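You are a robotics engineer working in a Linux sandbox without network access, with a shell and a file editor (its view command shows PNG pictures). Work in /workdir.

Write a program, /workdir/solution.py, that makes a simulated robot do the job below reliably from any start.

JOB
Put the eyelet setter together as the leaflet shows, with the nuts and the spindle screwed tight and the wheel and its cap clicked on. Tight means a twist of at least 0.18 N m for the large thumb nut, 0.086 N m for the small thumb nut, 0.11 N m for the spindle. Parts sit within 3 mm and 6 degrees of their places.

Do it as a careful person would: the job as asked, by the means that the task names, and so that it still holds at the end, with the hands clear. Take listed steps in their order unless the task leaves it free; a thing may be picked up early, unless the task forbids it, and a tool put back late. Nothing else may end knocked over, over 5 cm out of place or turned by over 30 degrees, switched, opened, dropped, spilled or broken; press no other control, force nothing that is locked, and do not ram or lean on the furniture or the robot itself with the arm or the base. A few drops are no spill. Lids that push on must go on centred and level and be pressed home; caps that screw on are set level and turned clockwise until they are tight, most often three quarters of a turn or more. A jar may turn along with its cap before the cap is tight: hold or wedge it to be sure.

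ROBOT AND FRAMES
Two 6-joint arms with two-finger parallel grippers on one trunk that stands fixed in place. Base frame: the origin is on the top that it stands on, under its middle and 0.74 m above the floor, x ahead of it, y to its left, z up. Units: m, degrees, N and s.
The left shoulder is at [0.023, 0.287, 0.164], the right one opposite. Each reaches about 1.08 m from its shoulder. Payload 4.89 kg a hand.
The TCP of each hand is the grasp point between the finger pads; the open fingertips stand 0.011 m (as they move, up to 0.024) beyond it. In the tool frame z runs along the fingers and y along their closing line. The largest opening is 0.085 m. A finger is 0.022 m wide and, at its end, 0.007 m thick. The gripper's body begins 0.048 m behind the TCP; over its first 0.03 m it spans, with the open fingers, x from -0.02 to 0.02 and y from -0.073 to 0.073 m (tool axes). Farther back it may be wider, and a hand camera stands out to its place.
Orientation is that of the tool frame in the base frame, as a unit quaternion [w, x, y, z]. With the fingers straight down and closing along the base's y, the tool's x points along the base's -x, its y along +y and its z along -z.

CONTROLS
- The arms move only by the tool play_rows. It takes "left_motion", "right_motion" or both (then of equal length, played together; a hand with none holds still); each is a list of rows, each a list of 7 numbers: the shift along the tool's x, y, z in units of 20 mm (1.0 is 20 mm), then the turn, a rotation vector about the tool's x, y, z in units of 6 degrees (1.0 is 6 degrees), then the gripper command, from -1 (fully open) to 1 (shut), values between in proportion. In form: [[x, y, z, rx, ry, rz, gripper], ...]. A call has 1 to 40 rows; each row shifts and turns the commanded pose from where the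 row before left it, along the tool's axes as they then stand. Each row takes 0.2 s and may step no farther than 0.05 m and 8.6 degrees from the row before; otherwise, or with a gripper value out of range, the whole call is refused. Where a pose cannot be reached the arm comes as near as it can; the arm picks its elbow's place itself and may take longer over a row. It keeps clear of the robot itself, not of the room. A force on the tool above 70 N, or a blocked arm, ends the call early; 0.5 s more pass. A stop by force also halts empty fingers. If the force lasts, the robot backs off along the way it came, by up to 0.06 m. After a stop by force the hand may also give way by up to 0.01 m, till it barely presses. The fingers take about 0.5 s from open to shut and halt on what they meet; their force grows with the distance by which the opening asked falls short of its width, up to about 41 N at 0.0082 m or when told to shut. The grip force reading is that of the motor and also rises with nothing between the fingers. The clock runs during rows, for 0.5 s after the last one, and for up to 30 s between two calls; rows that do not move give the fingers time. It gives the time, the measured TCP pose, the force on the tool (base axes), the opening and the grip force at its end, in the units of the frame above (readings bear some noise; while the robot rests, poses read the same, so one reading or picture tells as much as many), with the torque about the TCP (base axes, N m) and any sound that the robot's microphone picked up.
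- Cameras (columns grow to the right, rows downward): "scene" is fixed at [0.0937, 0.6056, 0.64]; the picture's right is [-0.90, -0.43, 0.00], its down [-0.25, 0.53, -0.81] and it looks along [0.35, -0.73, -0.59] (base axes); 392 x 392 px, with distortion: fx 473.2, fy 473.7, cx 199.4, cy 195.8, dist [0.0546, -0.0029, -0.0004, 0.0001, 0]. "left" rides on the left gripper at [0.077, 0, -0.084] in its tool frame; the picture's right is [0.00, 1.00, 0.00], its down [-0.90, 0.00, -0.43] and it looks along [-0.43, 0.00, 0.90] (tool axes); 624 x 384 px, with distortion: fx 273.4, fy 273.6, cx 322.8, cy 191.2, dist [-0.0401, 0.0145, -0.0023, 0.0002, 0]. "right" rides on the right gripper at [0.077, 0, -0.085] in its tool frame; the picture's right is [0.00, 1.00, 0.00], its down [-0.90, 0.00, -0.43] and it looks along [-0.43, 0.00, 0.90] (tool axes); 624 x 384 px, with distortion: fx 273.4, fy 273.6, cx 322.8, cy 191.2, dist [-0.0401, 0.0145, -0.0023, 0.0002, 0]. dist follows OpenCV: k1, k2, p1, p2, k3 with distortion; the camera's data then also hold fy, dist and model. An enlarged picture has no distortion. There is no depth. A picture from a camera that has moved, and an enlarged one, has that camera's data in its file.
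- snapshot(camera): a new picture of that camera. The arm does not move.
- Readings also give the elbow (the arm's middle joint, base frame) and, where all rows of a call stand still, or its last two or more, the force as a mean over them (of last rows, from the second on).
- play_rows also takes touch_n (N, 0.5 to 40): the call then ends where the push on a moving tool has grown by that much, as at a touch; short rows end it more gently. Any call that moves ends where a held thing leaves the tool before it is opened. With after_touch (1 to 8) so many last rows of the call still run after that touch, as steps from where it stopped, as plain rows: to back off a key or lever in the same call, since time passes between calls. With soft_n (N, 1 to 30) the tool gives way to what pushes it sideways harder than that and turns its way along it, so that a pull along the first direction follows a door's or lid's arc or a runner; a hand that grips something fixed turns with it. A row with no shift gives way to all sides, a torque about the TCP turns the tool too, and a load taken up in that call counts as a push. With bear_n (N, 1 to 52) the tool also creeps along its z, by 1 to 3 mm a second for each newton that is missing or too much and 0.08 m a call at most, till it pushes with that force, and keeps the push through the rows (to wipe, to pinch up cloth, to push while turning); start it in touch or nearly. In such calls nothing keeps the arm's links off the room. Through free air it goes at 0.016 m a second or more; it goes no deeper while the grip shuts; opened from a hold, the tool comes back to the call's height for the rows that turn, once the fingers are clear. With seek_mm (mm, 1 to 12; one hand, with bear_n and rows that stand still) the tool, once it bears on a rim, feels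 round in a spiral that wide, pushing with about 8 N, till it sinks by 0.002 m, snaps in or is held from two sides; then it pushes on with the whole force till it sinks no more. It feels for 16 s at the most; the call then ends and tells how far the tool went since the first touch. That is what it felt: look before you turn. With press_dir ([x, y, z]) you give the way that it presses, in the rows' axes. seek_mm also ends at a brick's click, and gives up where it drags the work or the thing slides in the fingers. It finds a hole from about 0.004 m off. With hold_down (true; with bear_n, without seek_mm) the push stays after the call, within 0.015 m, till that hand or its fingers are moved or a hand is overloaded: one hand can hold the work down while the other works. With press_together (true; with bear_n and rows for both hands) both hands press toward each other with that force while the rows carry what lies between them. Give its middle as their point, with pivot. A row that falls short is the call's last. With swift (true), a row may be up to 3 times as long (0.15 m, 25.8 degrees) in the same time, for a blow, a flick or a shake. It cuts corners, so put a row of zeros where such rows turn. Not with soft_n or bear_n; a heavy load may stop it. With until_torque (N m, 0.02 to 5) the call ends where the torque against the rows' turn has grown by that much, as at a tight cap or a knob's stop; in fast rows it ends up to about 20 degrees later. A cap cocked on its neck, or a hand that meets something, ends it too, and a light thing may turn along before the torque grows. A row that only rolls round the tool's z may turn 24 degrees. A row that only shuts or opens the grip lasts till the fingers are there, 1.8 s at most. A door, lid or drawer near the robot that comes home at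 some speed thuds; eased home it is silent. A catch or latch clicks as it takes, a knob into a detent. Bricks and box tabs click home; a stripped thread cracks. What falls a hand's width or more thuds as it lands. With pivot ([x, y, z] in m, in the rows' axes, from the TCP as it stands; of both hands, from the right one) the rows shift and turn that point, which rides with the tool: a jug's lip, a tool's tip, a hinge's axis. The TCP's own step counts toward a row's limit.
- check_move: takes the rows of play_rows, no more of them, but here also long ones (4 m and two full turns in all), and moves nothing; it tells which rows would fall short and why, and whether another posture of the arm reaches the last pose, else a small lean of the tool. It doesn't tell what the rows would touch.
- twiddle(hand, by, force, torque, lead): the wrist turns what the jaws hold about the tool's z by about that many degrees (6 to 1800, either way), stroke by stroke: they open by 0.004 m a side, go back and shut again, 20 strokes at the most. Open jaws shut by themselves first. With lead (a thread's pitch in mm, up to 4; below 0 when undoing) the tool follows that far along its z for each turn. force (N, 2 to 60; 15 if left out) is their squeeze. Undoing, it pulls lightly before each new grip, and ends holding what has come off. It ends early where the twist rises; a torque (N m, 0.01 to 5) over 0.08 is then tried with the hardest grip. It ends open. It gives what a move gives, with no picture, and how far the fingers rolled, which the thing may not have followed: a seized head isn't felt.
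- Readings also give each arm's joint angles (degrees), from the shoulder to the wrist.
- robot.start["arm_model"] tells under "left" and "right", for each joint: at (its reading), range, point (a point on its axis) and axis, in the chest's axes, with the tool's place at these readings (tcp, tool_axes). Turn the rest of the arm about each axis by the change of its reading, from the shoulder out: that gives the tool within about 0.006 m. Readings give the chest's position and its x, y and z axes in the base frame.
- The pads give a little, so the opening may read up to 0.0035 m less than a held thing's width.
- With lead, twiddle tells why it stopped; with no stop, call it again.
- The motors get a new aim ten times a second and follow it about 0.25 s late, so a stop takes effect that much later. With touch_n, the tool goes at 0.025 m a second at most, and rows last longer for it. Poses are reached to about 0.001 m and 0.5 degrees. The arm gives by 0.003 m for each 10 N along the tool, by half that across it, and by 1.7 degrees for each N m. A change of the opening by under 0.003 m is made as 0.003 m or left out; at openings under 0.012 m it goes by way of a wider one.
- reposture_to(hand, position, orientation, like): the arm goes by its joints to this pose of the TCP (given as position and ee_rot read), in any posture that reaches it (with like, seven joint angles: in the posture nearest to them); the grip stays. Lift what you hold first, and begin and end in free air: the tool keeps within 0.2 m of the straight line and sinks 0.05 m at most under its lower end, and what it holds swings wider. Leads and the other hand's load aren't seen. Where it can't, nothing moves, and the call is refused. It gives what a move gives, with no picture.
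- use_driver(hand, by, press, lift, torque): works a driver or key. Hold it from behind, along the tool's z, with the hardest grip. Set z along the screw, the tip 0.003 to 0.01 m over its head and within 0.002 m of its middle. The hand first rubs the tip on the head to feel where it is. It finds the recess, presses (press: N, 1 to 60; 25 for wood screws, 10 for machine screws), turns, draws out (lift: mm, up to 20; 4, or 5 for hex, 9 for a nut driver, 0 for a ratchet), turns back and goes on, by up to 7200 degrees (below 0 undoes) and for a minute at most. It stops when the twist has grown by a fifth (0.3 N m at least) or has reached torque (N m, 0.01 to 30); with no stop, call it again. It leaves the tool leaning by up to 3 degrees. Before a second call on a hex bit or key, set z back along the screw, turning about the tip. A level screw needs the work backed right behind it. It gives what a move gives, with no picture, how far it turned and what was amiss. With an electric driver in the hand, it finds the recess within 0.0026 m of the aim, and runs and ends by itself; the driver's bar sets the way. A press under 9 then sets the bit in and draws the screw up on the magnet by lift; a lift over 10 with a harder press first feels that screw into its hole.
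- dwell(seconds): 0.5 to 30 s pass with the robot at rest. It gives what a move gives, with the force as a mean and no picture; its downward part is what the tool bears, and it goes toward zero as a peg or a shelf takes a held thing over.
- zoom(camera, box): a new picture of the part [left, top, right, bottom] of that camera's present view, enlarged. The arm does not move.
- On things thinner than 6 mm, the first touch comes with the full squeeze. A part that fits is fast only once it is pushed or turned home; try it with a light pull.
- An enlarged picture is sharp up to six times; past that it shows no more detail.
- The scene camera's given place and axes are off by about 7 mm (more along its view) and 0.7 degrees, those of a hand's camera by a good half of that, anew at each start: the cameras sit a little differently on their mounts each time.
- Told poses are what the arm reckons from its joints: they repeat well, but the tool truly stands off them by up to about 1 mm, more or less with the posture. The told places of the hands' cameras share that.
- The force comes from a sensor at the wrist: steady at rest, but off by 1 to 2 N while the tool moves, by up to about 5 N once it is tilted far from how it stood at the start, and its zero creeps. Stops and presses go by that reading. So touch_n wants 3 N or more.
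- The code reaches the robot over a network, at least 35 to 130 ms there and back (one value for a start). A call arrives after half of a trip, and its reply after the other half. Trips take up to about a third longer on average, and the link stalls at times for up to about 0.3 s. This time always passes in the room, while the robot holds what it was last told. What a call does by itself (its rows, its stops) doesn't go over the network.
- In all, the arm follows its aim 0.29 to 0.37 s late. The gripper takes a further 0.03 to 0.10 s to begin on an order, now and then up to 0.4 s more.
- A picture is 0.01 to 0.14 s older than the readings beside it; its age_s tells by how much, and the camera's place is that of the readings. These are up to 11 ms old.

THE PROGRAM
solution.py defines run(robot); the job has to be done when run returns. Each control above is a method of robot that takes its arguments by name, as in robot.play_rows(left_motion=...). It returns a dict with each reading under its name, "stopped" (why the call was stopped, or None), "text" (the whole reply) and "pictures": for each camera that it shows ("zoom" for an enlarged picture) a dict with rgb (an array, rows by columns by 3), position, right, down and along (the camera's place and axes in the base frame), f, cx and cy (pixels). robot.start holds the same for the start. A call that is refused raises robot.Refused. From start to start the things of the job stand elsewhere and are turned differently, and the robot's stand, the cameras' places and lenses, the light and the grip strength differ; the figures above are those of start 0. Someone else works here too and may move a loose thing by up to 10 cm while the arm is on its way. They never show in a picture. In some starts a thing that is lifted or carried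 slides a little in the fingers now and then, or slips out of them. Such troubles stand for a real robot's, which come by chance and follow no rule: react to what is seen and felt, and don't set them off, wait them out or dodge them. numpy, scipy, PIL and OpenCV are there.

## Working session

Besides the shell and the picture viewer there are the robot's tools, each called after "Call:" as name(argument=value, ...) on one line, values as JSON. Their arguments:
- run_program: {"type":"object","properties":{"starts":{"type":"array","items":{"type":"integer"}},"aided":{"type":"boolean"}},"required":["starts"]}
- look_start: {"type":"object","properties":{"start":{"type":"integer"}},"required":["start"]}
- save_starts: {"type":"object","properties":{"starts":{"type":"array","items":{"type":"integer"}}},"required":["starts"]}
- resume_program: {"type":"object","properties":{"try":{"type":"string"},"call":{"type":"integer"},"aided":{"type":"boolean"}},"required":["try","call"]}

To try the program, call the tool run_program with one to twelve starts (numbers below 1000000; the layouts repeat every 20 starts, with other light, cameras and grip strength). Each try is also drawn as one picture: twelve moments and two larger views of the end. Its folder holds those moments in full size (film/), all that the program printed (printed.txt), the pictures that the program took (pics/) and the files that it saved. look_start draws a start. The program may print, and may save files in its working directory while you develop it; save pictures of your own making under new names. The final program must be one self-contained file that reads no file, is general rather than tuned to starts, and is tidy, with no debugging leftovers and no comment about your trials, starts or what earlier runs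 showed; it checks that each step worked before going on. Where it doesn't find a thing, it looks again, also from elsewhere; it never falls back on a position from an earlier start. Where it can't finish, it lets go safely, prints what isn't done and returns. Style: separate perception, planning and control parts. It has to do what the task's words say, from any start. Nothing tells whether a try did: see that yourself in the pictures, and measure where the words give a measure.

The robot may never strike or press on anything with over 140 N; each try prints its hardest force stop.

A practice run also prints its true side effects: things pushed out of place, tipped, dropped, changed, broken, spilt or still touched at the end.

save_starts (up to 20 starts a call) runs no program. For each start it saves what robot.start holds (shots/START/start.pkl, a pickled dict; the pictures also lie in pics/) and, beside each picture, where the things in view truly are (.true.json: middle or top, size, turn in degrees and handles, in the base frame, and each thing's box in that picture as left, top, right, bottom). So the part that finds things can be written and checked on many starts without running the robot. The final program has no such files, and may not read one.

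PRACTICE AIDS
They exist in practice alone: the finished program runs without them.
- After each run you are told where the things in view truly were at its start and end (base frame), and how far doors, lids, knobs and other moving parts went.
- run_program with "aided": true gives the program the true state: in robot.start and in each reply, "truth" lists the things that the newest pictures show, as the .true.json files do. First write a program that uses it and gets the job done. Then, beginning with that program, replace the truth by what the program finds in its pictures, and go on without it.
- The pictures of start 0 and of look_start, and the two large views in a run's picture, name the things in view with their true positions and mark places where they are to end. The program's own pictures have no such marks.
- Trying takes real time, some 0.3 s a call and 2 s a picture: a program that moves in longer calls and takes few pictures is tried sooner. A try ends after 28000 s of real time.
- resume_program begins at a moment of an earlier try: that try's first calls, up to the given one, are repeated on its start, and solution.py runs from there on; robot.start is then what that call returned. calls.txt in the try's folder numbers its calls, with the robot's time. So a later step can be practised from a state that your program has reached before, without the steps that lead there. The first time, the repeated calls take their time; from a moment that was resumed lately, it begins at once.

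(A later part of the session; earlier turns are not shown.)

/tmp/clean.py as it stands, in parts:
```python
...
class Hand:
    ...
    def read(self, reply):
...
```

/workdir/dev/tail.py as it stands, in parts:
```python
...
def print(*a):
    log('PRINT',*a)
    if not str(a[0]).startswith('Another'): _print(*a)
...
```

```bash
cd /workdir && cat src/f_plan.py
```

```text
# ======================================================================================
# Planning
# ======================================================================================

DOWN = np.diag([-1.0, 1.0, -1.0])
MOST_ROLL = 170
UPRIGHT = 12                        # a thing that is tilted by less counts as upright
LEAST_REACH = 0.275                 # from the shoulder to the wrist
CALIBRATION_POSES = (-120, (0, 0, 0.27)), (0, (0.03, 0.04, 0.18)), (120, (-0.02, 0, 0.19)), (0, (0.02, -0.06, 0.29))


def pointing(yaw, pitch=0.0):
    """The tool pointing down, with its camera behind it as seen along the heading yaw, and pitched back."""
    return turn(Z, yaw) @ turn(Y, pitch) @ DOWN


class Arm:
    """The build of one arm, as far as the choice of poses and paths needs it."""

    def __init__(self, start, side):
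        model = start["arm_model"][side]
        chest = Pose(start["chest position"], np.array(start["chest axes"]).T)
        axes = Rotation.from_matrix(chest.R @ np.array(model["tool_axes"]).T).as_matrix()
        self.tool_at_start = Pose(start[side + "_position"], axes)
        self.foot = chest.at(model["point"][0])
        self.outward = float(np.sign(self.foot[1]))

    def facing(self, pose):
        """The heading of the plane in which the arm bends."""
        reach = (pose.p - pose.axis * 0.242 - self.foot)[:2]
        return heading(reach) + self.outward * np.degrees(np.arcsin(min(1.0, 0.134 / norm(reach))))

    def wrist(self, pose):
        """The middles of the three wrist housings."""
        sideways = turn(Z, self.facing(pose)) @ Y
        last = pose.p - pose.axis * 0.242
        middle = last - 0.1 * unit(np.cross(pose.axis, sideways))
        return np.array([last, middle, middle + 0.127 * self.outward * sideways])

    def angles(self, pose):
        """The tool's lean from straight down, and its yaw as the last joint counts it."""
        lean = turn_between(-Z, pose.axis)
        yaw, facing = heading(-(lean.T @ pose.R)[:, 0]), self.facing(pose)
        return Rotation.from_matrix(lean).as_rotvec(), facing + wrap(yaw - facing)

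    def roll(self, pose):
        """How far the last joint is from the middle of its range."""
        return self.angles(pose)[1] - self.facing(pose)

    def path(self, start, goals, step, spin=7.8):
        """Poses, a row apart, along straight lines; the last joint never passes the end of its range."""
        poses = []
        for goal in goals:
            (lean0, yaw0), (lean1, yaw1) = self.angles(start), self.angles(goal)
            leaning = np.degrees(norm(lean1 - lean0))
            count = int(np.ceil(max(norm(goal.p - start.p) / step, leaning / (0.8 * spin), 1e-9)))
            room = count * np.sqrt(max(spin ** 2 - (leaning / count) ** 2, 0)) / (1.0 if leaning < 2 else 1.25)
            swept = np.clip(yaw1 - yaw0, -room, room)
            for t in np.arange(1, count + 1) / count:
                lean = Rotation.from_rotvec(lean0 + t * (lean1 - lean0)).as_matrix()
                poses.append(Pose(start.p + t * (goal.p - start.p), lean @ pointing(yaw0 + t * swept)))
            rest, last = yaw1 - yaw0 - swept, poses[-1]
            rolls = int(np.ceil(abs(rest) / (2.8 * spin) - 1e-9))
            poses += [last.turned(turn(-last.axis, rest * (i + 1) / rolls)) for i in range(rolls)]
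            start = goal
        return poses


def eye_pose(mount, eye, target):
    """The tool pose at which its camera, at eye, has the things that lie as far ahead as target in clear view."""
    slope = np.degrees(np.arctan2(target[0] - eye[0], eye[2] - target[2]))
    axes = pointing(0, angle_between(turn(Y, 11) @ mount.axis, Z) - slope)
    return Pose(np.asarray(eye) - axes @ mount.p, axes)


class Room:
    """What a hand has to keep clear of."""

    def __init__(self, bench, arm, but=()):
        self.bench, self.arm, self.but = bench, arm, but
        self.points = np.vstack([thing.skin for thing in bench.things if thing not in but])
        if any(bench.floor(thing.middle) > MAT_TOP for thing in but):
            self.points = self.points[self.points[:, 2] > bench.floor(self.points, MM) + MM]
        other_arm = Thing(WAITING_ARM, Pose(arm.foot * [1, -0.85, 0]))
        self.tall = np.vstack([thing.skin for thing in (*bench.setter, bench.leaflet, bench.mast, other_arm)])

    def headroom(self, points):
        """How far points are above the ground. Beside and behind the mat, unknown things may stand."""
        beyond = np.abs(self.bench.mat.pose.local(points)[:, :2]) - MAT.shape.high[:2]
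        ground = self.bench.floor(points, 2 * MM)
        strange = np.all([beyond[:, 1] > 0.055, *(np.linalg.norm(points - thing.middle, axis=1) > 0.08 for thing in self.but)], axis=0)
        ground[strange] = 0.08
        ground[(beyond[:, 0] > 0) & (points[:, 0] > self.bench.mat.pose.p[0])] = 1.0
        return points[:, 2] - ground

    def clearance(self, tool, gap, load=None):
        """The least distance from the hand, and from what it holds, to anything else; below 0 if it can't be there."""
        shape = gripper_shape(round(gap, 3))
        heights = self.headroom(tool.at(shape.vertices)) - np.where(shape.vertices[:, 2] > -0.03, 0.5 * MM, 0.012)
        wrist = self.arm.wrist(tool)
        cramped = abs(self.arm.roll(tool)) > MOST_ROLL or norm(wrist[0] - self.arm.foot) < LEAST_REACH
        if cramped or heights.min() < 0 or self.headroom(wrist).min() < 0.07:
            return -1.0
        near = self.points[np.linalg.norm(self.points - tool.at([0.01, 0, -0.06]), axis=1) < 0.17]
        distances = [0.04, np.linalg.norm(self.tall[:, None] - wrist, axis=2).min() - 0.06]
        if len(near):
            distances.append(shape.distance(tool.local(near)).min())
            if load:
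                distances.append(load.kind.shape.distance((tool @ load.pose).local(near)).min())
        return float(min(distances))

    def routes(self, start, goal, gap, load=None):
        """The corners of clear ways, the lowest first: straight up, across, straight down. Else the least tight one."""
        def at(pose, height, axes=None):
            return Pose([*pose.p[:2], height], pose.R if axes is None else axes)

        lowest = max(start.p[2], goal.p[2]) if norm((goal.p - start.p)[:2]) > 0.005 else min(start.p[2], goal.p[2])
        ways = []
        for height in [lowest, *np.arange(lowest + 0.03, 0.33, 0.03)]:
            up, over = at(start, height), at(goal, height)
            for turning in ([], [at(goal, height, start.R)], [at(start, height, goal.R)]):
                poses = self.arm.path(up, [*turning, over], 0.025)
                least = min(self.clearance(self.within_roll(pose), gap, load) for pose in poses)
                ways.append((least, [up, *turning, over, goal]))
                if least > 0.018:
                    yield ways[-1][1]
        least, way = max(ways, key=lambda way: way[0])
        if least <= 0.018:
            yield way

    def within_roll(self, tool):
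        roll = self.arm.roll(tool)
        return tool.turned(turn(-tool.axis, np.clip(roll, 1 - MOST_ROLL, MOST_ROLL - 1) - roll))

    def ranked(self, options, enough=0.012, least=2.0 * MM):
        """Of (choice, tool pose, gap, cost) the choices that are clear, the roomiest and cheapest first."""
        scored = []
        for choice, tool, gap, cost in options:
            clearance = self.clearance(tool, gap)
            if clearance > least:
                scored.append((min(clearance, enough) / MM - cost - abs(self.arm.roll(tool)) / 120, choice))
        return [choice for _, choice in sorted(scored, key=lambda pair: -pair[0])]


@dataclass
class Grasp:
    """Where the tool is in the frame of a thing."""
    tool: Pose
    width: float

    def opening(self, play=0.009):
        return min(self.width + play, WIDEST_GAP)


def straight_grasp(kind, spin=0.0, along=0.0):
    return Grasp(Pose([along, 0, kind.tips + tip_reach(kind.width)], pointing(spin)), kind.width)


def straight_grasps(room, thing):
    """The clear grasps along the axis of an upright thing, the best first."""
    kind = thing.kind
    if thing.pose.tilt > UPRIGHT:
        return []
    if kind.round:
        grasps = [straight_grasp(kind, spin) for spin in range(0, 360, 15)]
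    else:
        grasps = [straight_grasp(kind, spin, along * MM) for spin in (0, 180) for along in (0, 8, -8, 15, -15)]
    return room.ranked((grasp, thing.pose @ grasp.tool, grasp.opening(), abs(grasp.tool.p[0]) / (4 * MM)) for grasp in grasps)


def approaches(room, thing):
    """Poses of the tool at a thing from which the hand could go on to take it, the best first."""
    tools = [thing.pose @ grasp.tool for grasp in straight_grasps(room, thing)[:4]]
    for leans in ((0,), (28, -28)):
        above = [Pose(thing.middle + 0.03 * Z, pointing(yaw, lean)) for yaw in range(0, 360, 45) for lean in leans]
        tools += room.ranked((tool, tool.shifted(0.02 * Z), thing.kind.width, 0) for tool in above)[:2]
    return tools


def viewpoints(room, point, yaw, lowest, gap):
    """Clear poses from which the hand's camera sees a point from about this heading, the lowest first."""
    for height, aside, lean in product(lowest + np.arange(4) * 0.04, (0, 25, -25), (0, 25, -25)):
        axes = pointing(yaw + aside, lean)
        tool = Pose(point - axes[:, 2] * height, axes)
        if room.clearance(tool, gap) > 0.015:
            yield tool


def lean_headings(thing):
    """The headings toward which the tool can lean and still close level on a thing's flanks."""
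    if UPRIGHT < thing.pose.tilt < 180 - UPRIGHT:
        return [heading(thing.pose.axis)]
    return thing.pose.yaw + np.arange(0, 360, 45 if thing.kind.round else 90)


def slanted_grasp(thing, goal, goal_floor, floor, axes, hold, along=0.0):
    """A grasp with the tool's axes so, and with the pads clear of the floor there and at the goal.

    The pads meet the hold so far along the thing from its middle. None if they would miss it.
    """
    kind, pose = thing.kind, thing.pose
    axes = pose.R.T @ axes
    width = hold.width if kind.round or abs(axes[1, 1]) > 0.7 else 2 * kind.shape.high[0]
    tip = Z * (hold.low + hold.high) / 2 + (Z if kind.round else X) * along + axes[:, 2] * min(9 * MM, 0.45 * width)
    for frame, level in ((pose, floor), (goal, goal_floor)):
        lack = level + 1.5 * MM - frame.at(tip + np.outer([1, -1], axes[:, 0]) * 11 * MM)[:, 2].min()
        tip = tip + max(lack, 0) * frame.R[2]
    flank = Pose(tip, axes).local(np.outer(np.arange(hold.low, hold.high, 0.5 * MM), Z) + X * along * (not kind.round))
    covered = ((np.abs(flank[:, 0]) < 11 * MM) & (flank[:, 2] < 0)).sum() * 0.5 * MM
    grasp = Grasp(Pose(tip - axes[:, 2] * tip_reach(width), axes), width)
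    snug = gripper_shape(round(width + 2 * MM, 3)).distance(grasp.tool.local(kind.shape.skin)).min() > 0
    return grasp if snug and width < WIDEST_GAP - 0.008 and covered >= 4 * MM else None


def leaning(toward, lean, flipped):
    """The axes of the tool as it leans toward a heading, with its camera on the one or the other side."""
    return pointing(toward + 180, -lean) if flipped else pointing(toward, lean)


def free_spots(room, thing):
    """Roomy places on the mat, the nearest to the thing first."""
    spots = [room.bench.mat.pose.at([x, y, MAT_TOP]) for x in np.arange(-0.21, 0.02, 0.03) for y in np.arange(-0.28, 0.29, 0.04)]
    spots = [spot for spot in spots if 0.3 < norm((spot - room.arm.foot)[:2]) < 0.7]
    roominess = [min(np.linalg.norm((room.points - spot)[:, :2], axis=1).min() - thing.kind.shape.radius, 0.07) for spot in spots]
    order = np.argsort([norm(spot - thing.middle) - 8 * space for spot, space in zip(spots, roominess)])
    return [spots[i] for i in order[:4] if roominess[i] > 0.015]


def places_on_mat(room, thing, rotation):
    return [(resting(thing.kind, rotation, spot, MAT_TOP), MAT_TOP, None) for spot in free_spots(room, thing)]


def places_for(room, thing, rotation):
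    """Where a thing that is turned so can be put: (pose, the level around it, holder or None)."""
    bench, kind = room.bench, thing.kind
    if kind.shank and Pose(R=rotation).tilt < UPRIGHT:
        holders = sorted(bench.empty_holders(thing), key=lambda holder: norm(holder.middle - thing.middle))
        return [(Pose(bench.in_holder(kind, holder).p, rotation), holder.top, holder) for holder in holders]
    return places_on_mat(room, thing, rotation)


def rightings(room, thing):
    """Ways to set a thing upright, or on its side if it is upside down: (grasp, goal poses, holder or None)."""
    pose, floor = thing.pose, room.bench.floor(thing.middle)
    swing = pose.tilt if pose.tilt < 110 else pose.tilt - 90
    for toward in lean_headings(thing) if swing > UPRIGHT else ():
        places = places_for(room, thing, turn(turn(Z, toward) @ Y, -swing) @ pose.R)
        for flipped, share, (goal, level, holder) in product((False, True), (0.35, 0.45, 0.25), places):
            grasp = slanted_grasp(thing, goal, level, floor, leaning(toward, share * swing, flipped), thing.kind.holds[0])
            if grasp and room.clearance(pose @ grasp.tool, grasp.opening()) > 3 * MM:
                yield grasp, spun(room, goal, grasp, holder), holder


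def spun(room, goal, grasp, holder=None):
    """The goal, turned about the vertical in the ways that leave the hand room, the best first."""
    room = Room(room.bench, room.arm, [holder, *room.but]) if holder else room
    goals = [goal.turned(turn(Z, yaw)) for yaw in range(0, 360, 20)]
    return room.ranked(((goal, goal @ grasp.tool, grasp.opening(), 0) for goal in goals), enough=0.02, least=5 * MM)


def asides(room, thing, grasp, exactly):
    """Ways to put a held thing down: (goal poses, holder or None). A holder only takes it if it is held exactly so."""
    places = places_for(room, thing, squared(thing)) if exactly else []
    for goal, _, holder in places + places_on_mat(room, thing, squared(thing)):
        yield spun(room, goal, grasp, holder), holder
    for goal, _, _ in places_on_mat(room, thing, thing.pose.R):
        yield spun(room, goal.shifted(Z * 5 * MM), grasp), None


def any_grasps(thing, goal, goal_floor, floor):
    """The grasps with which a thing can be moved as it lies, the surest first."""
    kind = thing.kind
    offsets = (0, 6 * MM, -6 * MM) if kind.round else (0, 0.015, -0.015, 0.03, -0.03)
    for hold, along, lean, toward, flipped in product(kind.holds, offsets, (0, 15, -15, 28, -28),
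                                                      lean_headings(thing), (False, True)):
        yield slanted_grasp(thing, goal, goal_floor, floor, leaning(toward, lean, flipped), hold, along)
    if kind is SPINDLE and abs(thing.pose.tilt - 90) < UPRIGHT:
        yield from (endwise_grasp(thing, side) for side in (90, -90))


def endwise_grasp(thing, side):
    """A grasp on the end faces of the thickest part of a lying thing, above its thin ends."""
    thick, thin = thing.kind.holds[:2]
    length = thick.high - thick.low
    place = thing.pose.at(Z * (thick.low + length / 2)) + Z * (thin.width / 2 + MM + tip_reach(length))
    return Grasp(thing.pose.inverse() @ Pose(place, pointing(heading(thing.pose.axis) + side)), length)


def is_handy(room, thing):
    """Whether a thing can be taken straight, or be set upright, where it lies."""
    return bool(straight_grasps(room, thing)) or any(goals for _, goals, _ in rightings(room, thing))


def shiftings(room, thing):
    """Ways to move a thing, as it lies, to where it can be grasped better: (grasp, goal poses, holder or None)."""
    for goal, level, holder in places_for(room, thing, thing.pose.R):
        for grasp in filter(None, any_grasps(thing, goal, level, room.bench.floor(thing.middle))):
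            if room.clearance(thing.pose @ grasp.tool, grasp.opening()) > 1.5 * MM:
                moved = (Thing(thing.kind, pose) for pose in spun(room, goal, grasp, holder))
                better = (there.pose for there in moved if is_handy(room, there))
                yield grasp, list(islice(better, 3)), holder


def fitting_spin(room, step, grasp):
    """By how much the step's part should be turned about its axis for the hand to have room; None if it has none."""
    seat = room.bench.seat(step).shifted(Z * (step.last_stretch + 2 * MM))
    if step.pitch and angle_between(grasp.tool.axis, -Z) < 2:
        tool = room.bench.seat(step) @ grasp.tool
        return stroke_range(room, tool, grasp.opening(0.007))[0].yaw - tool.yaw
    spins = range(0, 360, 15) if step.kind.round else (0,) if step.kind is FENCE else (0, 180)
    options = ((spin, seat.turned(turn(Z, spin)) @ grasp.tool, grasp.opening(0.008), 0) for spin in spins)
    return next(iter(room.ranked(options, least=0.0)), None)


def stroke_range(room, tool, gap):
    """The widest clear sweep of the tool about its own axis: the pose at its start, and how far it goes clockwise."""
    middle = tool.turned(turn(Z, -room.arm.roll(tool)))
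    rolls = np.arange(-MOST_ROLL + 4, MOST_ROLL - 3, 6)
    clear = [room.clearance(middle.turned(turn(Z, roll)), gap) > 1.5 * MM for roll in rolls]
    runs = [rolls[run] for run, in ndimage.find_objects(ndimage.label(clear)[0])]
    widest = max(runs, key=len, default=[0])
    return middle.turned(turn(Z, widest[-1])), float(widest[-1] - widest[0])
```

```bash
cd /workdir && sed -n 1,260p src/h_job.py
```

```text
# ======================================================================================
# The job
# ======================================================================================

SEARCH_RADII = np.array([1.0, 1.7, 2.5]) * MM


class Setback(Exception):
    """Something went wrong that another attempt may mend."""


def descent(height, free, enough, stride):
    """The heights of the rows of a descent from this one: close together where a touch is to be expected."""
    heights = []
    while height > -1.5 * MM or not heights:
        height -= min(stride, MM) if height > free - 4 * MM or height < enough + 4 * MM else stride
        heights.append(height)
    return heights


class Worker:
    """Works with one hand at a time while the other waits at the side."""

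    def __init__(self, robot):
        self.troubles = Setback, robot.Refused
        self.hands = [Hand(robot, side) for side in ("left", "right")]
        self.hand = None
        self.bench = None
        self.load = None
        self.left_at = None         # where the present step's part last left the fingers
        self.fast = False           # whether that part has been screwed tight or clicked on
        self.bearings = cycle((0, 35, -35))         # so that each look is from other places than the last
        self.sideways = cycle((0.05, 0.22, 0.15))

    def persist(self, action, *arguments, attempts=8):
        """Does something, and begins it anew after each setback."""
        for attempt in range(1, attempts + 1):
            try:
                return action(*arguments)
            except self.troubles as trouble:
                if attempt == attempts:
                    raise
                print(f"Another attempt, since {trouble}.")
                with suppress(*self.troubles):
                    self.back_off(keep_load=attempt % 2)

    def back_off(self, keep_load):
        hand = self.hand
        hand.lose_aim()
        if not self.load:
            hand.jaws(min(max(hand.gap + 0.008, hand.opening, 0.03), WIDEST_GAP))
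        self.move(Pose([*hand.aim.p[:2], min(hand.aim.p[2] + 0.05, 0.36)], hand.aim.R), step=0.015)
        if self.load and not keep_load:
            self.put_aside()

    # ---- getting about

    def room(self, *but):
        return Room(self.bench, self.hand.arm, but)

    def go(self, goal):
        hand = self.hand
        ways = self.room().routes(hand.aim, goal, hand.gap, self.load) if self.bench else [[goal]]
        way = next((way for way in ways if hand.can_reach(*way)), None)
        if not way:
            raise Setback("the arm has no way to where it should go")
        self.move(*way)

    def move(self, *goals, step=0.04):
        arrived = self.hand.travel(*goals, step=step)
        self.check_load()
        if not arrived:
            if self.load:
                self.look_at_load()
            raise Setback("the hand didn't get where it should")

    def check_load(self):
        if self.load and (self.hand.gap < self.load.width - 6 * MM or self.hand.grip < 0.8):
            name, self.left_at, self.load = self.load.kind.name, self.hand.pose.at(self.load.middle), None
            raise Setback(f"the {name} slipped from the fingers")

    def use(self, hand):
        """Makes this the working hand, and takes the other out of its way."""
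        if hand is not self.hand:
            self.hand = next(other for other in self.hands if other is not hand)
            self.park()
            self.hand = hand

    def park(self):
        self.go(Pose([0.45, 0.5 * self.hand.arm.outward, 0.34], DOWN))

    # ---- looking

    def set_up(self):
        """Finds the base, learns on it how the cameras sit, and looks for the parts."""
        self.use(self.hands[0])
        self.bench = Bench(self.find_base(), [hand.arm.foot for hand in self.hands])
        views = []
        for hand in self.hands:
            self.use(hand)
            self.calibrate()
            views += self.survey()
        self.bench.fit_furniture(views)
        self.bench.search(views)

    def find_base(self):
        hand = self.hand
        for y in (0.0, 0.2, -0.2):
            self.go(eye_pose(hand.told_mount, [0.28, y, 0.46], [0.36, y, 0]))
            for place in find_base(hand.photo(hand.camera.at(Z * 0.4), 2.0))[:3]:
                view = hand.photo(place.p, 0.35)
                fits = [Thing(BASE, place.turned(turn(Z, yaw))) for yaw in (0, 180)]
                for found in fits:
                    found.pose = fit([view], [found], leeway(30, 8, 0.3, 10), 12 * MM)[0]
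                    found.score = match(view, found) or 0.0
                best = max(fits, key=lambda found: found.score)
                if best.score > 0.3:
                    return Pose([*best.pose.p[:2], MAT_TOP], turn(Z, best.pose.yaw))
        raise Setback("the base isn't to be seen")

    def calibrate(self):
        hand, base = self.hand, self.bench.base
        facing = hand.arm.facing(Pose(base.pose.p + 0.2 * Z, DOWN))
        views, hand.fix.pose = [], Pose()
        for yaw, place in CALIBRATION_POSES:
            self.go(Pose(base.pose.p + turn(Z, facing + yaw) @ place, pointing(facing + yaw)))
            views.append(hand.photo(base.pose.p + 0.04 * Z, 0.3))
        for reach in (24 * MM, 12 * MM, 6 * MM, 2 * MM):
            base.pose = fit(views, [base], leeway(50, 0.01, 0.01, 5), reach, fix=hand.fix)[0]
        base.score = min(edge_match(view, base) or 0.0 for view in views)
        if base.score < 0.35:
            raise Setback("the pictures of the base don't agree")

    def survey(self, sideways=0.15):
        """Pictures of the whole bench from the working hand's side."""
        hand, middle = self.hand, self.bench.mat.pose.at([-0.09, 0, MAT_TOP])
        views = []
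        for x in (0.14, -0.04, -0.22):
            eye = np.r_[middle[:2] + [0.4 * x - 0.09, hand.arm.outward * sideways], 0.46]
            poses = [eye_pose(hand.told_mount, eye + ahead * X, middle + x * X) for ahead in (0, 0.06, 0.12)]
            pose = next(filter(hand.can_reach, poses), None)
            if pose:
                self.go(pose)
                views += [hand.photo(middle + [x, y, 0], 0.42) for y in (0.19, -0.19)]
        return views

    def look_everywhere(self):
        views, sideways = [], next(self.sideways)
        for hand in sorted(self.hands, key=lambda hand: hand is not self.hand):
            self.use(hand)
            views += self.survey(sideways)
        self.bench.loose = []
        self.bench.search(views)

    def views_around(self, point, lowest):
        """Takes the hand to three sides of a point in turn, and gives its height above the point at each."""
        hand, start, aside = self.hand, self.hand.arm.angles(self.hand.aim)[1], next(self.bearings)
        for yaw, higher in ((0, 0), (120 + aside, 0.03), (-120 + aside, 0.1)):
            poses = viewpoints(self.room(), point, start + yaw, lowest + higher, hand.gap)
            pose = next(filter(hand.can_reach, islice(poses, 5)), None)
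            if pose:
                self.go(pose)
                yield pose.p[2] - point[2]

    def look_around(self, point, kind):
        """Searches the surroundings of a point; gives the part of that kind that turns up there, or None."""
        bench, before = self.bench, list(self.bench.loose)
        views = [self.hand.photo(point, 0.11 + height) for height in self.views_around(point, 0.09)]
        bench.search(views, (0.5, 0.48, 0.48))
        for found in bench.loose:
            if found.kind is kind and found not in before:
                others = [thing for thing in bench.things if thing is not found]
                found.pose = look_from_around(views, found, bench.floor(found.middle), others)
                return found
        return None

    def locate(self, kind):
        """A loose part of that kind."""
        for again in (False, True, True):
            if again:
                self.look_everywhere()
            things = [thing for thing in self.bench.loose if thing.kind is kind]
            if things:
                return min(things, key=lambda thing: norm(thing.middle - self.hand.aim.p))
        raise Setback(f"no {kind.name} is to be seen")

    def inspect(self, thing, axes):
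        """Looks at a loose part from close above; gives it as it really lies, or None if it isn't there."""
        bench = self.bench
        self.go(Pose(thing.middle - axes[:, 2] * (0.085 + thing.kind.shape.middle[2]), axes))
        bench.loose.remove(thing)
        found = look_closely(self.hand.photo(thing.middle, 0.2), thing, bench.things)
        if found.score < 0.52 or abs(wrap(found.pose.tilt, 90)) > 3:
            return self.look_around(thing.middle, thing.kind)
        bench.loose.append(found)
        return found

    def photo_of(self, load):
        return self.hand.photo(self.hand.pose.at(load.middle), max(0.07, 2.6 * load.kind.shape.radius))

    def look_at_load(self):
        """Measures the load anew; True if it has slid in the fingers."""
        load, before = self.load, Thing(self.load.kind, self.load.pose)
        load.follow(self.photo_of(load), [*self.bench.setter, *self.bench.holders])
        self.check_load()
        ends = load.kind.shape.vertices
        return np.linalg.norm(load.pose.at(ends) - before.pose.at(ends), axis=1).max() > 1.2 * MM

    def look_at_setter(self, point, others):
        """Measures the setter anew, most exactly around a point, with these other things before it."""
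        view = self.hand.photo((point + self.bench.base.middle) / 2, 0.26)
        if not self.bench.locate_setter(view, point, others):
            raise Setback("the setter isn't where it was")
        return view

    def examine(self, step):
        """The step's part, if it is at or straight above its place; else None."""
        bench, views, found = self.bench, [], None
        seated = Thing(step.kind, bench.seat(step))
        for _ in self.views_around(seated.middle, max(bench.top, seated.top) + 0.055 - seated.middle[2]):
            views.append(self.look_at_setter(seated.middle, [seated]))
            found = bench.look_above_seat(views, step, [0.0])
            if found.score > 0.5:
                return found
        if views:
            found = bench.look_above_seat(views, step, [0.0, *np.arange(3 * MM, step.way + 2 * MM, 2 * MM)])
        return found if found and found.score > 0.33 else None

    def track_down(self, step):
        """Looks where the step's part has got to since it left the fingers; gives it if that is at or above its place."""
        below = np.r_[self.left_at[:2], self.bench.floor(self.left_at)]
        found = self.examine(step) if norm((below - self.bench.seat(step).p)[:2]) < 0.03 else None
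        if found and found.score > 0.45:
            return found
        elsewhere = step.kind not in self.bench.missing() or self.look_around(below, step.kind)
        return None if elsewhere else found

    # ---- picking up

    def fetch(self, kind):
        """Ends with a part of that kind upright in the working hand."""
        for attempt in range(8):
            thing = self.locate(kind)
            seen = self.inspect(thing, self.choose_hand(thing, attempt))
            if not seen or norm(seen.middle - thing.middle) > 0.012:
                continue
            room, ahead = self.room(seen), self.hand.aim.R[:, 0]
            grasps = straight_grasps(room, seen)[:6]
            for grasp in sorted(grasps, key=lambda grasp: angle_between(seen.pose.R @ grasp.tool.R[:, 0], ahead) > 10):
                if self.reaches(seen.pose @ grasp.tool):
                    return self.pick(seen, grasp)
            self.rearrange(seen, room)
        raise Setback(f"the {kind.name} can't be taken")

    def reaches(self, *tools):
        """Whether the hand can get to these poses in turn, each from above."""
        corners = [pose for tool in tools for pose in (Pose([*tool.p[:2], 0.2], tool.R), tool, Pose([*tool.p[:2], 0.2], tool.R))]
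        return self.hand.can_reach(*corners[:-1])
```

```bash
cd /workdir && sed -n 261,520p src/h_job.py; cat dev/tail.py
```

```text
    def choose_hand(self, thing, attempt):
        """Goes on with a hand that can get at the thing; gives the axes with which it should look at it."""
        hands = sorted(self.hands, key=lambda hand: -hand.arm.outward * thing.middle[1] - 0.04 * (hand is self.hand))
        for hand in hands[::-1] if attempt % 4 == 3 else hands:
            self.use(hand)
            for tool in approaches(self.room(thing), thing):
                if self.reaches(tool):
                    return tool.R
        self.bench.loose.remove(thing)
        raise Setback(f"the {thing.kind.name} lies out of reach")

    def take_hold(self, thing, grasp):
        hand, kind = self.hand, thing.kind
        tool, room = thing.pose @ grasp.tool, self.room(thing)
        roomy = (grasp.opening(play) for play in (0.02, 0.014) if room.clearance(tool, grasp.opening(play)) > 5 * MM)
        hand.jaws(next(roomy, grasp.opening()))
        self.go(tool.shifted(Z * 0.03))
        if hand.feel_down(tool, np.arange(27, -1, -3) * MM, 6.0) and hand.pose.p[2] > tool.p[2] + 2 * MM:
            raise Setback(f"something is in the way at the {kind.name}")
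        hand.jaws(grasp.width - 2.5 * MM if kind.soft else 0.0)
        held = Thing(kind, grasp.tool.inverse())
        held.pose.p[[0, 2]] = hand.pose.local(thing.pose.p)[[0, 2]]
        view = self.photo_of(held)
        seen = look_in_jaws(view, kind, held.pose)
        if not -4.5 * MM < hand.gap - grasp.width < 2 * MM or seen.score < 0.3 or norm(seen.middle - held.middle) > 2 * MM:
            raise Setback(f"the {kind.name} wasn't where the jaws closed")
        self.load = Load(kind, held.pose, grasp.width, view)

    def pick(self, thing, grasp):
        self.take_hold(thing, grasp)
        self.bench.loose.remove(thing)
        self.move(self.hand.aim.shifted(Z * (0.02 + thing.kind.shank)), step=0.015)

    def rearrange(self, thing, room):
        """Sets a part upright, or else moves it to where it can be taken better."""
        for grasp, goals, holder in chain(rightings(room, thing), shiftings(room, thing)):
            if goals and self.reaches(thing.pose @ grasp.tool):
                goal = next((goal for goal in goals[:6] if self.reaches(thing.pose @ grasp.tool, goal @ grasp.tool)), None)
                if goal:
                    self.pick(thing, grasp)
                    return self.set_down(goal, holder)

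    # ---- putting down

    def tool_for(self, pose):
        """Where the tool has to be for its load to be at this pose."""
        return pose @ self.load.pose.inverse()

    def put_aside(self):
        """Puts the load where it can be taken again; failing that, on whatever is below it."""
        room, load = self.room(), self.load
        held = Thing(load.kind, self.hand.pose @ load.pose)
        for goals, holder in asides(room, held, Grasp(load.pose.inverse(), load.width), load.known):
            goal = next((goal for goal in goals[:6] if self.reaches(self.tool_for(goal))), None)
            if goal:
                return self.set_down(goal, holder)
        self.land(resting(load.kind, held.pose.R, held.middle, self.bench.floor(held.middle)))
        self.left_at, self.load = held.middle, None
        self.let_go()

    def set_down(self, goal, holder):
        """Puts the load into a holder or on the mat."""
        kind = self.load.kind
        self.go(self.tool_for(goal).shifted(Z * (0.025 + kind.shank * bool(holder))))
        self.look_at_load()
        if holder:
            view = self.hand.photo(holder.middle, 0.14)
            held = Thing(kind, view.tool @ self.load.pose)
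            holder.pose = fit([view], [holder], leeway(5, 0.05, 0.05, 0.1), 4 * MM, [held])[0]
            goal = Pose(self.bench.in_holder(kind, holder).p, goal.R)
            self.lower(goal, kind.shank, kind.shank / 2)
        else:
            self.land(goal)
        self.load = None
        self.bench.loose.append(Thing(kind, goal))
        self.let_go()

    def land(self, goal):
        """Lowers the load toward a goal until it touches something."""
        height = self.height_above(goal)
        self.hand.feel_down(self.tool_for(goal), descent(height, height, 0.0, 3 * MM), 5.0)
        self.check_load()

    def height_above(self, seat):
        self.check_load()
        return self.hand.pose.at(self.load.pose.p)[2] - seat.p[2]

    def lower(self, seat, free, enough):
        """Lowers the load by feel toward a seat, to within enough; it can first touch when it is free above it.

        A bar goes slowly and lightly, since it turns in the fingers and jams if one of its ends is held up.
        """
        hand, load = self.hand, self.load
        touch, stride = (6.0, 3 * MM) if load.kind.round else (3.5, 0.8 * MM)
        bearing = 4.0
        if self.height_above(seat) > free + 3 * MM:
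            self.move(self.tool_for(seat).shifted(Z * (free + 3 * MM)), step=0.015)
        for _ in range(12):
            tool = self.tool_for(seat)
            hand.feel_down(tool, descent(hand.aim.p[2] - tool.p[2], free, enough, stride), max(touch, bearing))
            if self.height_above(seat) < enough:
                return
            at_entry = self.height_above(seat) > free - 4 * MM
            if (at_entry or not load.kind.soft) and self.look_at_load():
                lift = 0.5 * MM + load.kind.shape.radius * np.sin(np.radians((hand.pose @ load.pose).tilt))
                level = self.tool_for(seat).shifted(Z * (self.height_above(seat) + lift))
                hand.play(hand.arm.path(hand.aim, [level], MM, spin=1.5))
            elif hand.feel_round(bearing, SEARCH_RADII if at_entry else SEARCH_RADII[:2]):
                seat = seat.shifted((hand.pose.p - tool.p) * [1, 1, 0])
            elif at_entry or bearing > 12:
                break
            else:
                bearing += 5.0
        raise Setback(f"the {load.kind.name} doesn't go into its place")

    def let_go(self):
        hand = self.hand
        hand.jaws(min(hand.gap + 0.009, WIDEST_GAP))
        self.move(hand.aim.shifted(Z * 0.04), step=0.015)

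    # ---- fitting

    def do(self, step):
        self.left_at, self.fast = None, not step.catch
        self.bench.fitted.append(self.persist(self.fit_part, step))

    def fit_part(self, step):
        """Goes on from wherever the step's part is until it is seen in its place and is fast; gives it."""
        bench = self.bench
        for _ in range(3):
            found = self.track_down(step) if self.left_at is not None and not self.load else None
            if found and self.fast and found.pose.p[2] - bench.seat(step).p[2] < 2 * MM:
                return found
            self.bring_home(step, self.take_up_again(step, found) if found else self.line_up(step))
        raise Setback(f"the {step.kind.name} doesn't stay in its place")

    def take_up_again(self, step, thing):
        """Takes hold of a part that is on its way into its place; gives the pose that it has to get to."""
        grasps = straight_grasps(self.room(), thing)
        if not grasps:
            raise Setback(f"the hand has no room at the {step.kind.name}")
        self.take_hold(thing, grasps[0])
        return self.bench.seat(step)

    def line_up(self, step):
        """Brings the step's part over its place and measures both; gives the pose that the part has to get to."""
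        if not self.load:
            self.fetch(step.kind)
        bench, load = self.bench, self.load
        for _ in range(4):
            spin = fitting_spin(self.room(), step, Grasp(load.pose.inverse(), load.width))
            if spin is None:
                break
            seat = bench.seat(step).turned(turn(Z, spin))
            hover = Z * (bench.top + 0.022 - seat.p[2])
            tool = self.tool_for(seat).shifted(hover)
            self.go(tool.shifted(tool.R @ [-0.045, 0.06 * (step.kind.shape.radius > 0.05), 0]))
            self.look_at_setter(seat.p + Z * step.way, [Thing(step.kind, self.hand.pose @ load.pose)])
            seat = bench.seat(step).turned(turn(Z, spin))
            self.move(self.tool_for(seat).shifted(hover))
            if not self.look_at_load() and load.known:
                return seat
        self.put_aside()
        raise Setback(f"the hand can't fit the {step.kind.name} as it holds it")

    def bring_home(self, step, seat):
        snaps = self.hand.snaps
        if step.catch:
            self.lower(seat, step.way, (step.way + step.last_stretch) / 2)
        else:
            self.lower(seat.shifted(Z * step.last_stretch), step.way - step.last_stretch, 1.5 * MM)
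        height = self.height_above(seat)
        self.load, self.left_at = None, seat.p
        if step.pitch:
            self.screw(step, seat, height)
        elif step.catch:
            self.click(step, seat, snaps)
        self.fast = True
        self.let_go()

    def screw(self, step, seat, height):
        """Runs the part in the jaws down its thread from this height, stroke by stroke, and tightens it."""
        hand, kind = self.hand, step.kind
        opening, firm = kind.width + 0.007, kind.width - 4 * MM
        start, sweep = stroke_range(self.room(), seat @ straight_grasp(kind).tool, opening)
        if angle_between(hand.aim.axis, -Z) < 2 and abs(wrap(hand.aim.yaw - start.yaw)) < 4:
            hand.jaws(firm)
        else:
            hand.regrip(start.shifted(Z * height), opening, firm)
        for _ in range(int(16 * 360 / max(sweep, 60))):
            before = hand.arm.roll(hand.aim)
            stalled = hand.twist(sweep, 0.1)
            height = max(height - step.pitch * MM * (before - hand.arm.roll(hand.aim)) / 360, 0.0)
            if stalled:
                hand.regrip(start.shifted(Z * height), opening, 0.0)
                if hand.wind_up(min(sweep, 50), step.twist + 0.15) > 1.2 * step.twist + 0.04:
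                    return
            hand.regrip(start.shifted(Z * height), opening, firm)
            if hand.gap < kind.width - 3 * MM:
                break
        raise Setback(f"the {kind.name} doesn't get tight")

    def click(self, step, seat, snaps):
        """Presses the part in the jaws home, if need be with the fingertips on its top, till a new snap is heard."""
        hand = self.hand
        if hand.snaps == snaps:
            hand.press(24)
        if hand.snaps > snaps:
            return
        self.let_go()
        hand.jaws(0.0)
        top = Pose(seat.p + Z * (step.kind.shape.high[2] + tip_reach(0)), pointing(hand.arm.angles(hand.aim)[1]))
        self.move(top.shifted(Z * 8 * MM), step=0.015)
        hand.feel_down(top, np.arange(7, -3, -1) * MM, 4.0)
        hand.press(52)
        if hand.snaps == snaps and hand.pose.p[2] > top.p[2] + 0.6 * MM:
            raise Setback(f"the {step.kind.name} doesn't click on")

    def withdraw(self):
        """Puts down what is still held, and takes the hand clear."""
        if self.load:
            self.put_aside()
        self.park()


def run(robot):
    worker, to_do = Worker(robot), list(STEPS)
    try:
        worker.persist(worker.set_up, attempts=3)
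        while to_do:
            worker.do(to_do[0])
            to_do.pop(0)
        print("The eyelet setter is put together.")
    except worker.troubles as trouble:
        print(f"Stopped, since {trouble}. Not fitted: {', '.join(step.kind.name for step in to_do)}.")
        with suppress(*worker.troubles):
            worker.back_off(keep_load=False)
    with suppress(*worker.troubles):
        worker.persist(worker.withdraw, attempts=3)


# ---------------------------------------------------------------- development only
import pickle, time, traceback, copy
np.set_printoptions(suppress=True)
LOG=open('log.txt','w')
_print=print
def print(*a):
    log('PRINT',*a)
    if not str(a[0]).startswith('Another'): _print(*a)
class Proxy:
    def __init__(s,robot,n=0): s.r=robot; s.n=n; s.last=robot.start; s.start=robot.start; s.Refused=robot.Refused
    def __getattr__(s,k):
        f=getattr(s.r,k)
        def g(**a):
            s.n+=1; r=f(**a)
            if k!='check_move':
                if r.get('truth'): s.truth=r['truth']
                s.last={**s.last,**r}
            ex={k2:v for k2,v in r.items() if not k2.startswith(('head ','left_','right_','chest','text','time','stopped','pictures','truth')) and 'times' not in k2 and 'joints allow' not in k2}
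            if k not in('check_move','zoom') and (ex or r['stopped'] and 'changed by as much' not in r['stopped'] and 'torque grew' not in r['stopped']): log('   !',k,r['stopped'],ex)
            if k=='check_move' and 'fall short' in r['text']: log('   cannot reach')
            return r
        return g
def log(*a): _print(f"[{P.n} {P.last['time_s']:.0f}]",*[np.round(x,2) if isinstance(x,(np.ndarray,float)) else x for x in a],file=LOG,flush=True)
def ps(p,ref=None):
    p=p if ref is None else ref.inverse()@p
    return f"{np.round(p.p/MM,1)} t{p.tilt:.1f} y{p.yaw:.0f}"
def spy(cls,name,after=None,before=None):
    f=getattr(cls,name) if cls else globals()[name]
    def g(*a,**k):
        b=before(*a,**k) if before else None
        r=f(*a,**k)
        if after: after(r,b,*a,**k)
        return r
    setattr(cls,name,g) if cls else globals().__setitem__(name,g)
def hs(h): return f"{h.side[0]} {np.round(W.bench.base.pose.local(h.pose.p)/MM,1)} aim{np.round((h.aim.p-h.pose.p)/MM,1)} roll{h.arm.roll(h.pose):.0f} F{h.force} T{h.torque} gap{h.gap/MM:.1f}/{P.last[h.side+'_grip_force']}"
def savev(v,b,h,*a):
    name=f'v{P.n:04d}'; pickle.dump(dict(v.picture,rgb=cv2.imencode('.png',v.rgb)[1],tool=(v.tool.p,v.tool.R),gap=v.gap,fix=(v.fix.pose.p,v.fix.pose.R),state=state(W)),open(name+'.pkl','wb'))
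KINDS={k.name:k for k in [s.kind for s in STEPS]+[BASE,HOLDER,MAT,LEAFLET]}
def pk(t): return t and (t.kind.name,t.pose.p,t.pose.R,t.score)
def upk(t): return t and Thing(KINDS[t[0]],Pose(t[1],t[2]),t[3])
def state(w):
    b=w.bench
    return dict(n=P.n,step=len(b.fitted) if b else 0,hand=w.hand and w.hand.side,load=pk(w.load),lw=w.load and w.load.width,
        bench=b and {k:([pk(t) for t in v] if isinstance(v,list) else pk(v)) for k,v in vars(b).items() if k not in('robot','mast')},
        hands=[dict(aim=(h.aim.p,h.aim.R),opening=h.opening,doubt=h.doubt,fix=(h.fix.pose.p,h.fix.pose.R)) for h in w.hands])
def checkpoint(tag):
    pickle.dump(dict(state(W),start=P.start),open(f'ck{P.n}.pkl','wb')); log('CHECKPOINT',tag)
def restore(robot,f):
    global P,W
    d=pickle.load(open(f,'rb')); P=Proxy(robot,d['n']); P.start=d['start']; w=W=Worker(P)
    for h,x in zip(w.hands,d['hands']):
        h.read(robot.start); h.aim=Pose(*x['aim']); h.opening=x.get('opening',.085*(1-x.get('grip',-1))/2); h.doubt=x['doubt'] if np.ndim(x['doubt']) else READING_NOISE*4; h.fix.pose=Pose(*x['fix'])
        if h.side==d['hand']: w.hand=h
    w.bench=Bench(upk(d['bench']['base']).pose,[h.arm.foot for h in w.hands])
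    for k,v in d['bench'].items(): setattr(w.bench,k,[upk(t) for t in v] if isinstance(v,list) else upk(v))
    t=upk(d['load']); w.load=t and Load(t.kind,t.pose,d['lw'],w.photo_of(t))
    return w
spy(Hand,'photo',savev)
spy(Hand,'feel_down',lambda r,b,h,*a:log('  feel',r,hs(h)))
spy(Hand,'feel_round',lambda r,b,h,*a:log('  round',r,'calls',P.n-b,hs(h)),lambda *a:P.n)
spy(Hand,'nudge',lambda r,b,h,*a:log('  nudge',hs(h)))
spy(Hand,'play',lambda r,b,h,*a,**k:'until_torque' in k and log('  stroke',r,hs(h)))
spy(Hand,'wind_up',lambda r,b,h,*a:log('  wound',r,'by',wrap(b-h.aim.yaw),hs(h)),lambda h,*a:h.aim.yaw)
spy(Worker,'calibrate',lambda r,b,w:log('calib',ps(w.bench.base.pose),w.bench.base.score,ps(w.hand.fix.pose)))
spy(Bench,'search',lambda r,b,s,*a,**k:log('search: missing',[k.name for k in s.missing()],'holders',len(s.holders),'new',[(t.kind.name.split()[-1],round(t.score,2),round(t.pose.tilt)) for t in s.loose if t not in b]),lambda s,*a,**k:list(s.loose))
spy(None,'look_closely',lambda r,b,v,t,o:log(' close',t.kind.name,r.score,ps(r.pose),'moved',(r.middle-t.middle)/MM))
spy(Worker,'look_around',lambda r,b,w,*a:log(' around',r and (ps(r.pose),round(r.score,2))))
spy(Worker,'pick',lambda r,b,w,t,g:log(' picked',hs(w.hand),'lean',angle_between(w.hand.pose.axis,-Z)))
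spy(Load,'follow',lambda r,b,l,v,o:log(' inhand',l.score,*(['SLID',l.slide] if l.pose is not b else [])),lambda l,v,o:l.pose)
spy(None,'look_in_jaws',lambda r,b,v,k,h:log(' jaws',r.score,'off',(r.middle-h.at(k.shape.middle))/MM))
spy(Bench,'locate_setter',lambda r,b,s,*a:log(' setter',s.base.score,'moved',(s.base.pose.p-b.p)[:2]/MM,s.base.pose.yaw-b.yaw),lambda s,*a:s.base.pose)
spy(Worker,'examine',lambda r,b,w,s:log(' examine',r and (np.round((r.pose.p-w.bench.seat(s).p)/MM,1),round(r.score,2))))
spy(Worker,'do',None,lambda w,s:checkpoint(f'{STEPS.index(s)} {s.kind.name}'))
spy(Worker,'set_down',None,lambda w,g,h:log(' set_down',ps(g),'holder' if h else 'mat'))
_si=Setback.__init__
def _init(s,m): _si(s,m); log('SETBACK',m)
Setback.__init__=_init
_Worker_init=Worker.__init__
def _winit(s,robot):
    global P,W
    if not isinstance(robot,Proxy): robot=P=Proxy(robot)
    W=s; _Worker_init(s,robot)
Worker.__init__=_winit
_run=run
def run(robot):
    try: _run(robot)
    except Exception: log(traceback.format_exc()[-900:]); print('CRASH')
    log('END')
def begin(robot):
    global P,W
    P=Proxy(robot); W=Worker(P); return W
```

```bash
cd /workdir && grep -n "search\|close large\|around\|CHECKPOINT 1[01]" runs/042_start77/log.txt | cut -c1-260 | head -30; cat dev/show.py | head -40
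```

```text
3:[62 50] search: missing [] holders 3 new [('fence', 0.79, 0), ('nut', 0.68, 0), ('spring', 0.79, 0), ('spring', 0.83, 0), ('plate', 0.75, 0), ('buffer', 0.68, 0), ('buffer', 0.7, 0), ('punch', 0.66, 0), ('yoke', 0.82, 0), ('nut', 0.61, 0), ('spindle', 0.63, 
132:[389 557] CHECKPOINT 10 large thumb nut
133:[393 561]  close large thumb nut 0.68 [ 268.2 -125.2    9. ] t0.0 y0 moved [-0.31 -0.72 -0.01]
153:[451 681] CHECKPOINT 11 large thumb nut
154:[455 688]  close large thumb nut 0.0 [ 661.7 -324.9   20.4] t71.0 y-136 moved [-0.83  0.43  0.  ]
155:[467 696] search: missing [] holders 3 new [('nut', 0.54, 98)]
156:[467 696]  around ('[ 704.5 -236.    17. ] t97.8 y90', 0.54)
159:[503 723] search: missing [] holders 3 new [('spindle', 0.64, 90), ('wheel', 0.67, 0), ('cap', 0.74, 0), ('nut', 0.78, 80)]
160:[507 732]  close large thumb nut 0.04 [ 657.8 -275.5   21.4] t79.5 y-117 moved [ 1.68  1.94 -0.  ]
161:[519 742] search: missing ['large thumb nut'] holders 3 new []
162:[519 742]  around None
163:[551 761] search: missing [] holders 3 new [('spindle', 0.65, 90), ('wheel', 0.67, 0), ('cap', 0.72, 0), ('nut', 0.72, 46)]
164:[555 770]  close large thumb nut 0.62 [210.1 100.    3.8] t45.7 y165 moved [ 1.28 -1.45  0.02]
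165:[567 778] search: missing [] holders 3 new [('nut', 0.74, 46)]
166:[567 778]  around ('[208.6 102.1   7.7] t45.9 y-167', 0.74)
174:[587 802]  close large thumb nut 0.68 [260.  120.3   9. ] t0.0 y9 moved [-0.01 -0.06 -0.  ]
198:[657 934] search: missing [] holders 3 new [('spindle', 0.71, 90)]
199:[657 934]  around ('[ 382.7 -292.    21.6] t90.0 y99', 0.71)
exec(open('/workdir/dev/h.py').read())
KINDS={k.name:k for k in [s.kind for s in STEPS]+[BASE,HOLDER,MAT,LEAFLET]}
def upk(t): return t and Thing(KINDS[t[0]],Pose(t[1],t[2]),t[3])
def loadv(f):
    p=pickle.load(open(f,'rb')); p['rgb']=cv2.imdecode(p['rgb'],1)
    v=View(p,CameraFix(Pose(*p['fix'])),Pose(*p['tool']),p['gap']); st=p['state']; b=None
    if st['bench']:
        b=Bench(upk(st['bench']['base']).pose,[[.06,.42],[.06,-.42]])
        for k,x in st['bench'].items(): setattr(b,k,[upk(t) for t in x] if isinstance(x,list) else upk(x))
    return v,b,upk(st['load'])
if __name__=='__main__' and len(sys.argv)>2 and sys.argv[0].endswith('show.py'):
    ims=[]
    for n in sys.argv[2:]:
        raw=n.endswith('r'); v,b,l=loadv(glob.glob(f'runs/{sys.argv[1]}*/v{int(n.rstrip("r")):04d}.pkl')[0])
        T=[] if raw or not b else b.setter+b.loose+b.holders+([Thing(l.kind,v.tool@l.pose)] if l else [])
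        ims.append(overlay(v,[t for t in T if v.shows(v.project(t.middle),-200)],label=False))
    mont(ims,2)
```

```bash
cd /workdir && awk 'length>120 {print FILENAME":"FNR": "length}' src/*.py | wc -l; cat src/*.py > /tmp/clean.py; python3 - <<'E'
import ast,re,collections
s=open('/tmp/clean.py').read(); t=ast.parse(s)
names=collections.Counter(re.findall(r'[A-Za-z_]\w*',s))
defs=[n.name for n in ast.walk(t) if isinstance(n,(ast.FunctionDef,ast.ClassDef))]
print('unused defs',[d for d in defs if names[d]<2 and not d.startswith('__')])
st=[n.id for n in ast.walk(t) if isinstance(n,ast.Name) and isinstance(n.ctx,ast.Store)]
print('unused names',sorted({d for d in st if names[d]<2}))
at=[n.attr for n in ast.walk(t) if isinstance(n,ast.Attribute) and isinstance(n.ctx,ast.Store)]
ld={n.attr for n in ast.walk(t) if isinstance(n,ast.Attribute) and isinstance(n.ctx,ast.Load)}
print('attrs never read',sorted(set(at)-ld))
for f in ast.walk(t):
    if isinstance(f,ast.FunctionDef):
        loads={n.id for n in ast.walk(f) if isinstance(n,ast.Name) and isinstance(n.ctx,ast.Load)}
        stores={n.id for n in ast.walk(f) if isinstance(n,ast.Name) and isinstance(n.ctx,ast.Store)}|{a.arg for a in f.args.args}
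        u=stores-loads-{'_','self'}
        if u: print(f.name,u)
imp=[a.asname or a.name for n in ast.walk(t) if isinstance(n,(ast.Import,ast.ImportFrom)) for a in n.names]
print('unused imports',[i for i in imp if names[i]<2])
E
```

```text
28
unused defs []
unused names []
attrs never read []
flanks {'eye'}
unused imports []
```

```bash
cd /workdir && export OMP_NUM_THREADS=1; ls runs/042_start77/v04[5-9]*.pkl runs/042_start77/v050*.pkl | xargs -n1 basename | tr '\n' ' '; python3 dev/show.py 042_start77 455r 459r 463r 507r
```

```text
v0451.pkl v0455.pkl v0459.pkl v0463.pkl v0467.pkl v0475.pkl v0476.pkl v0480.pkl v0481.pkl v0485.pkl v0486.pkl v0492.pkl v0493.pkl v0497.pkl v0498.pkl v0502.pkl v0503.pkl v0507.pkl 
```

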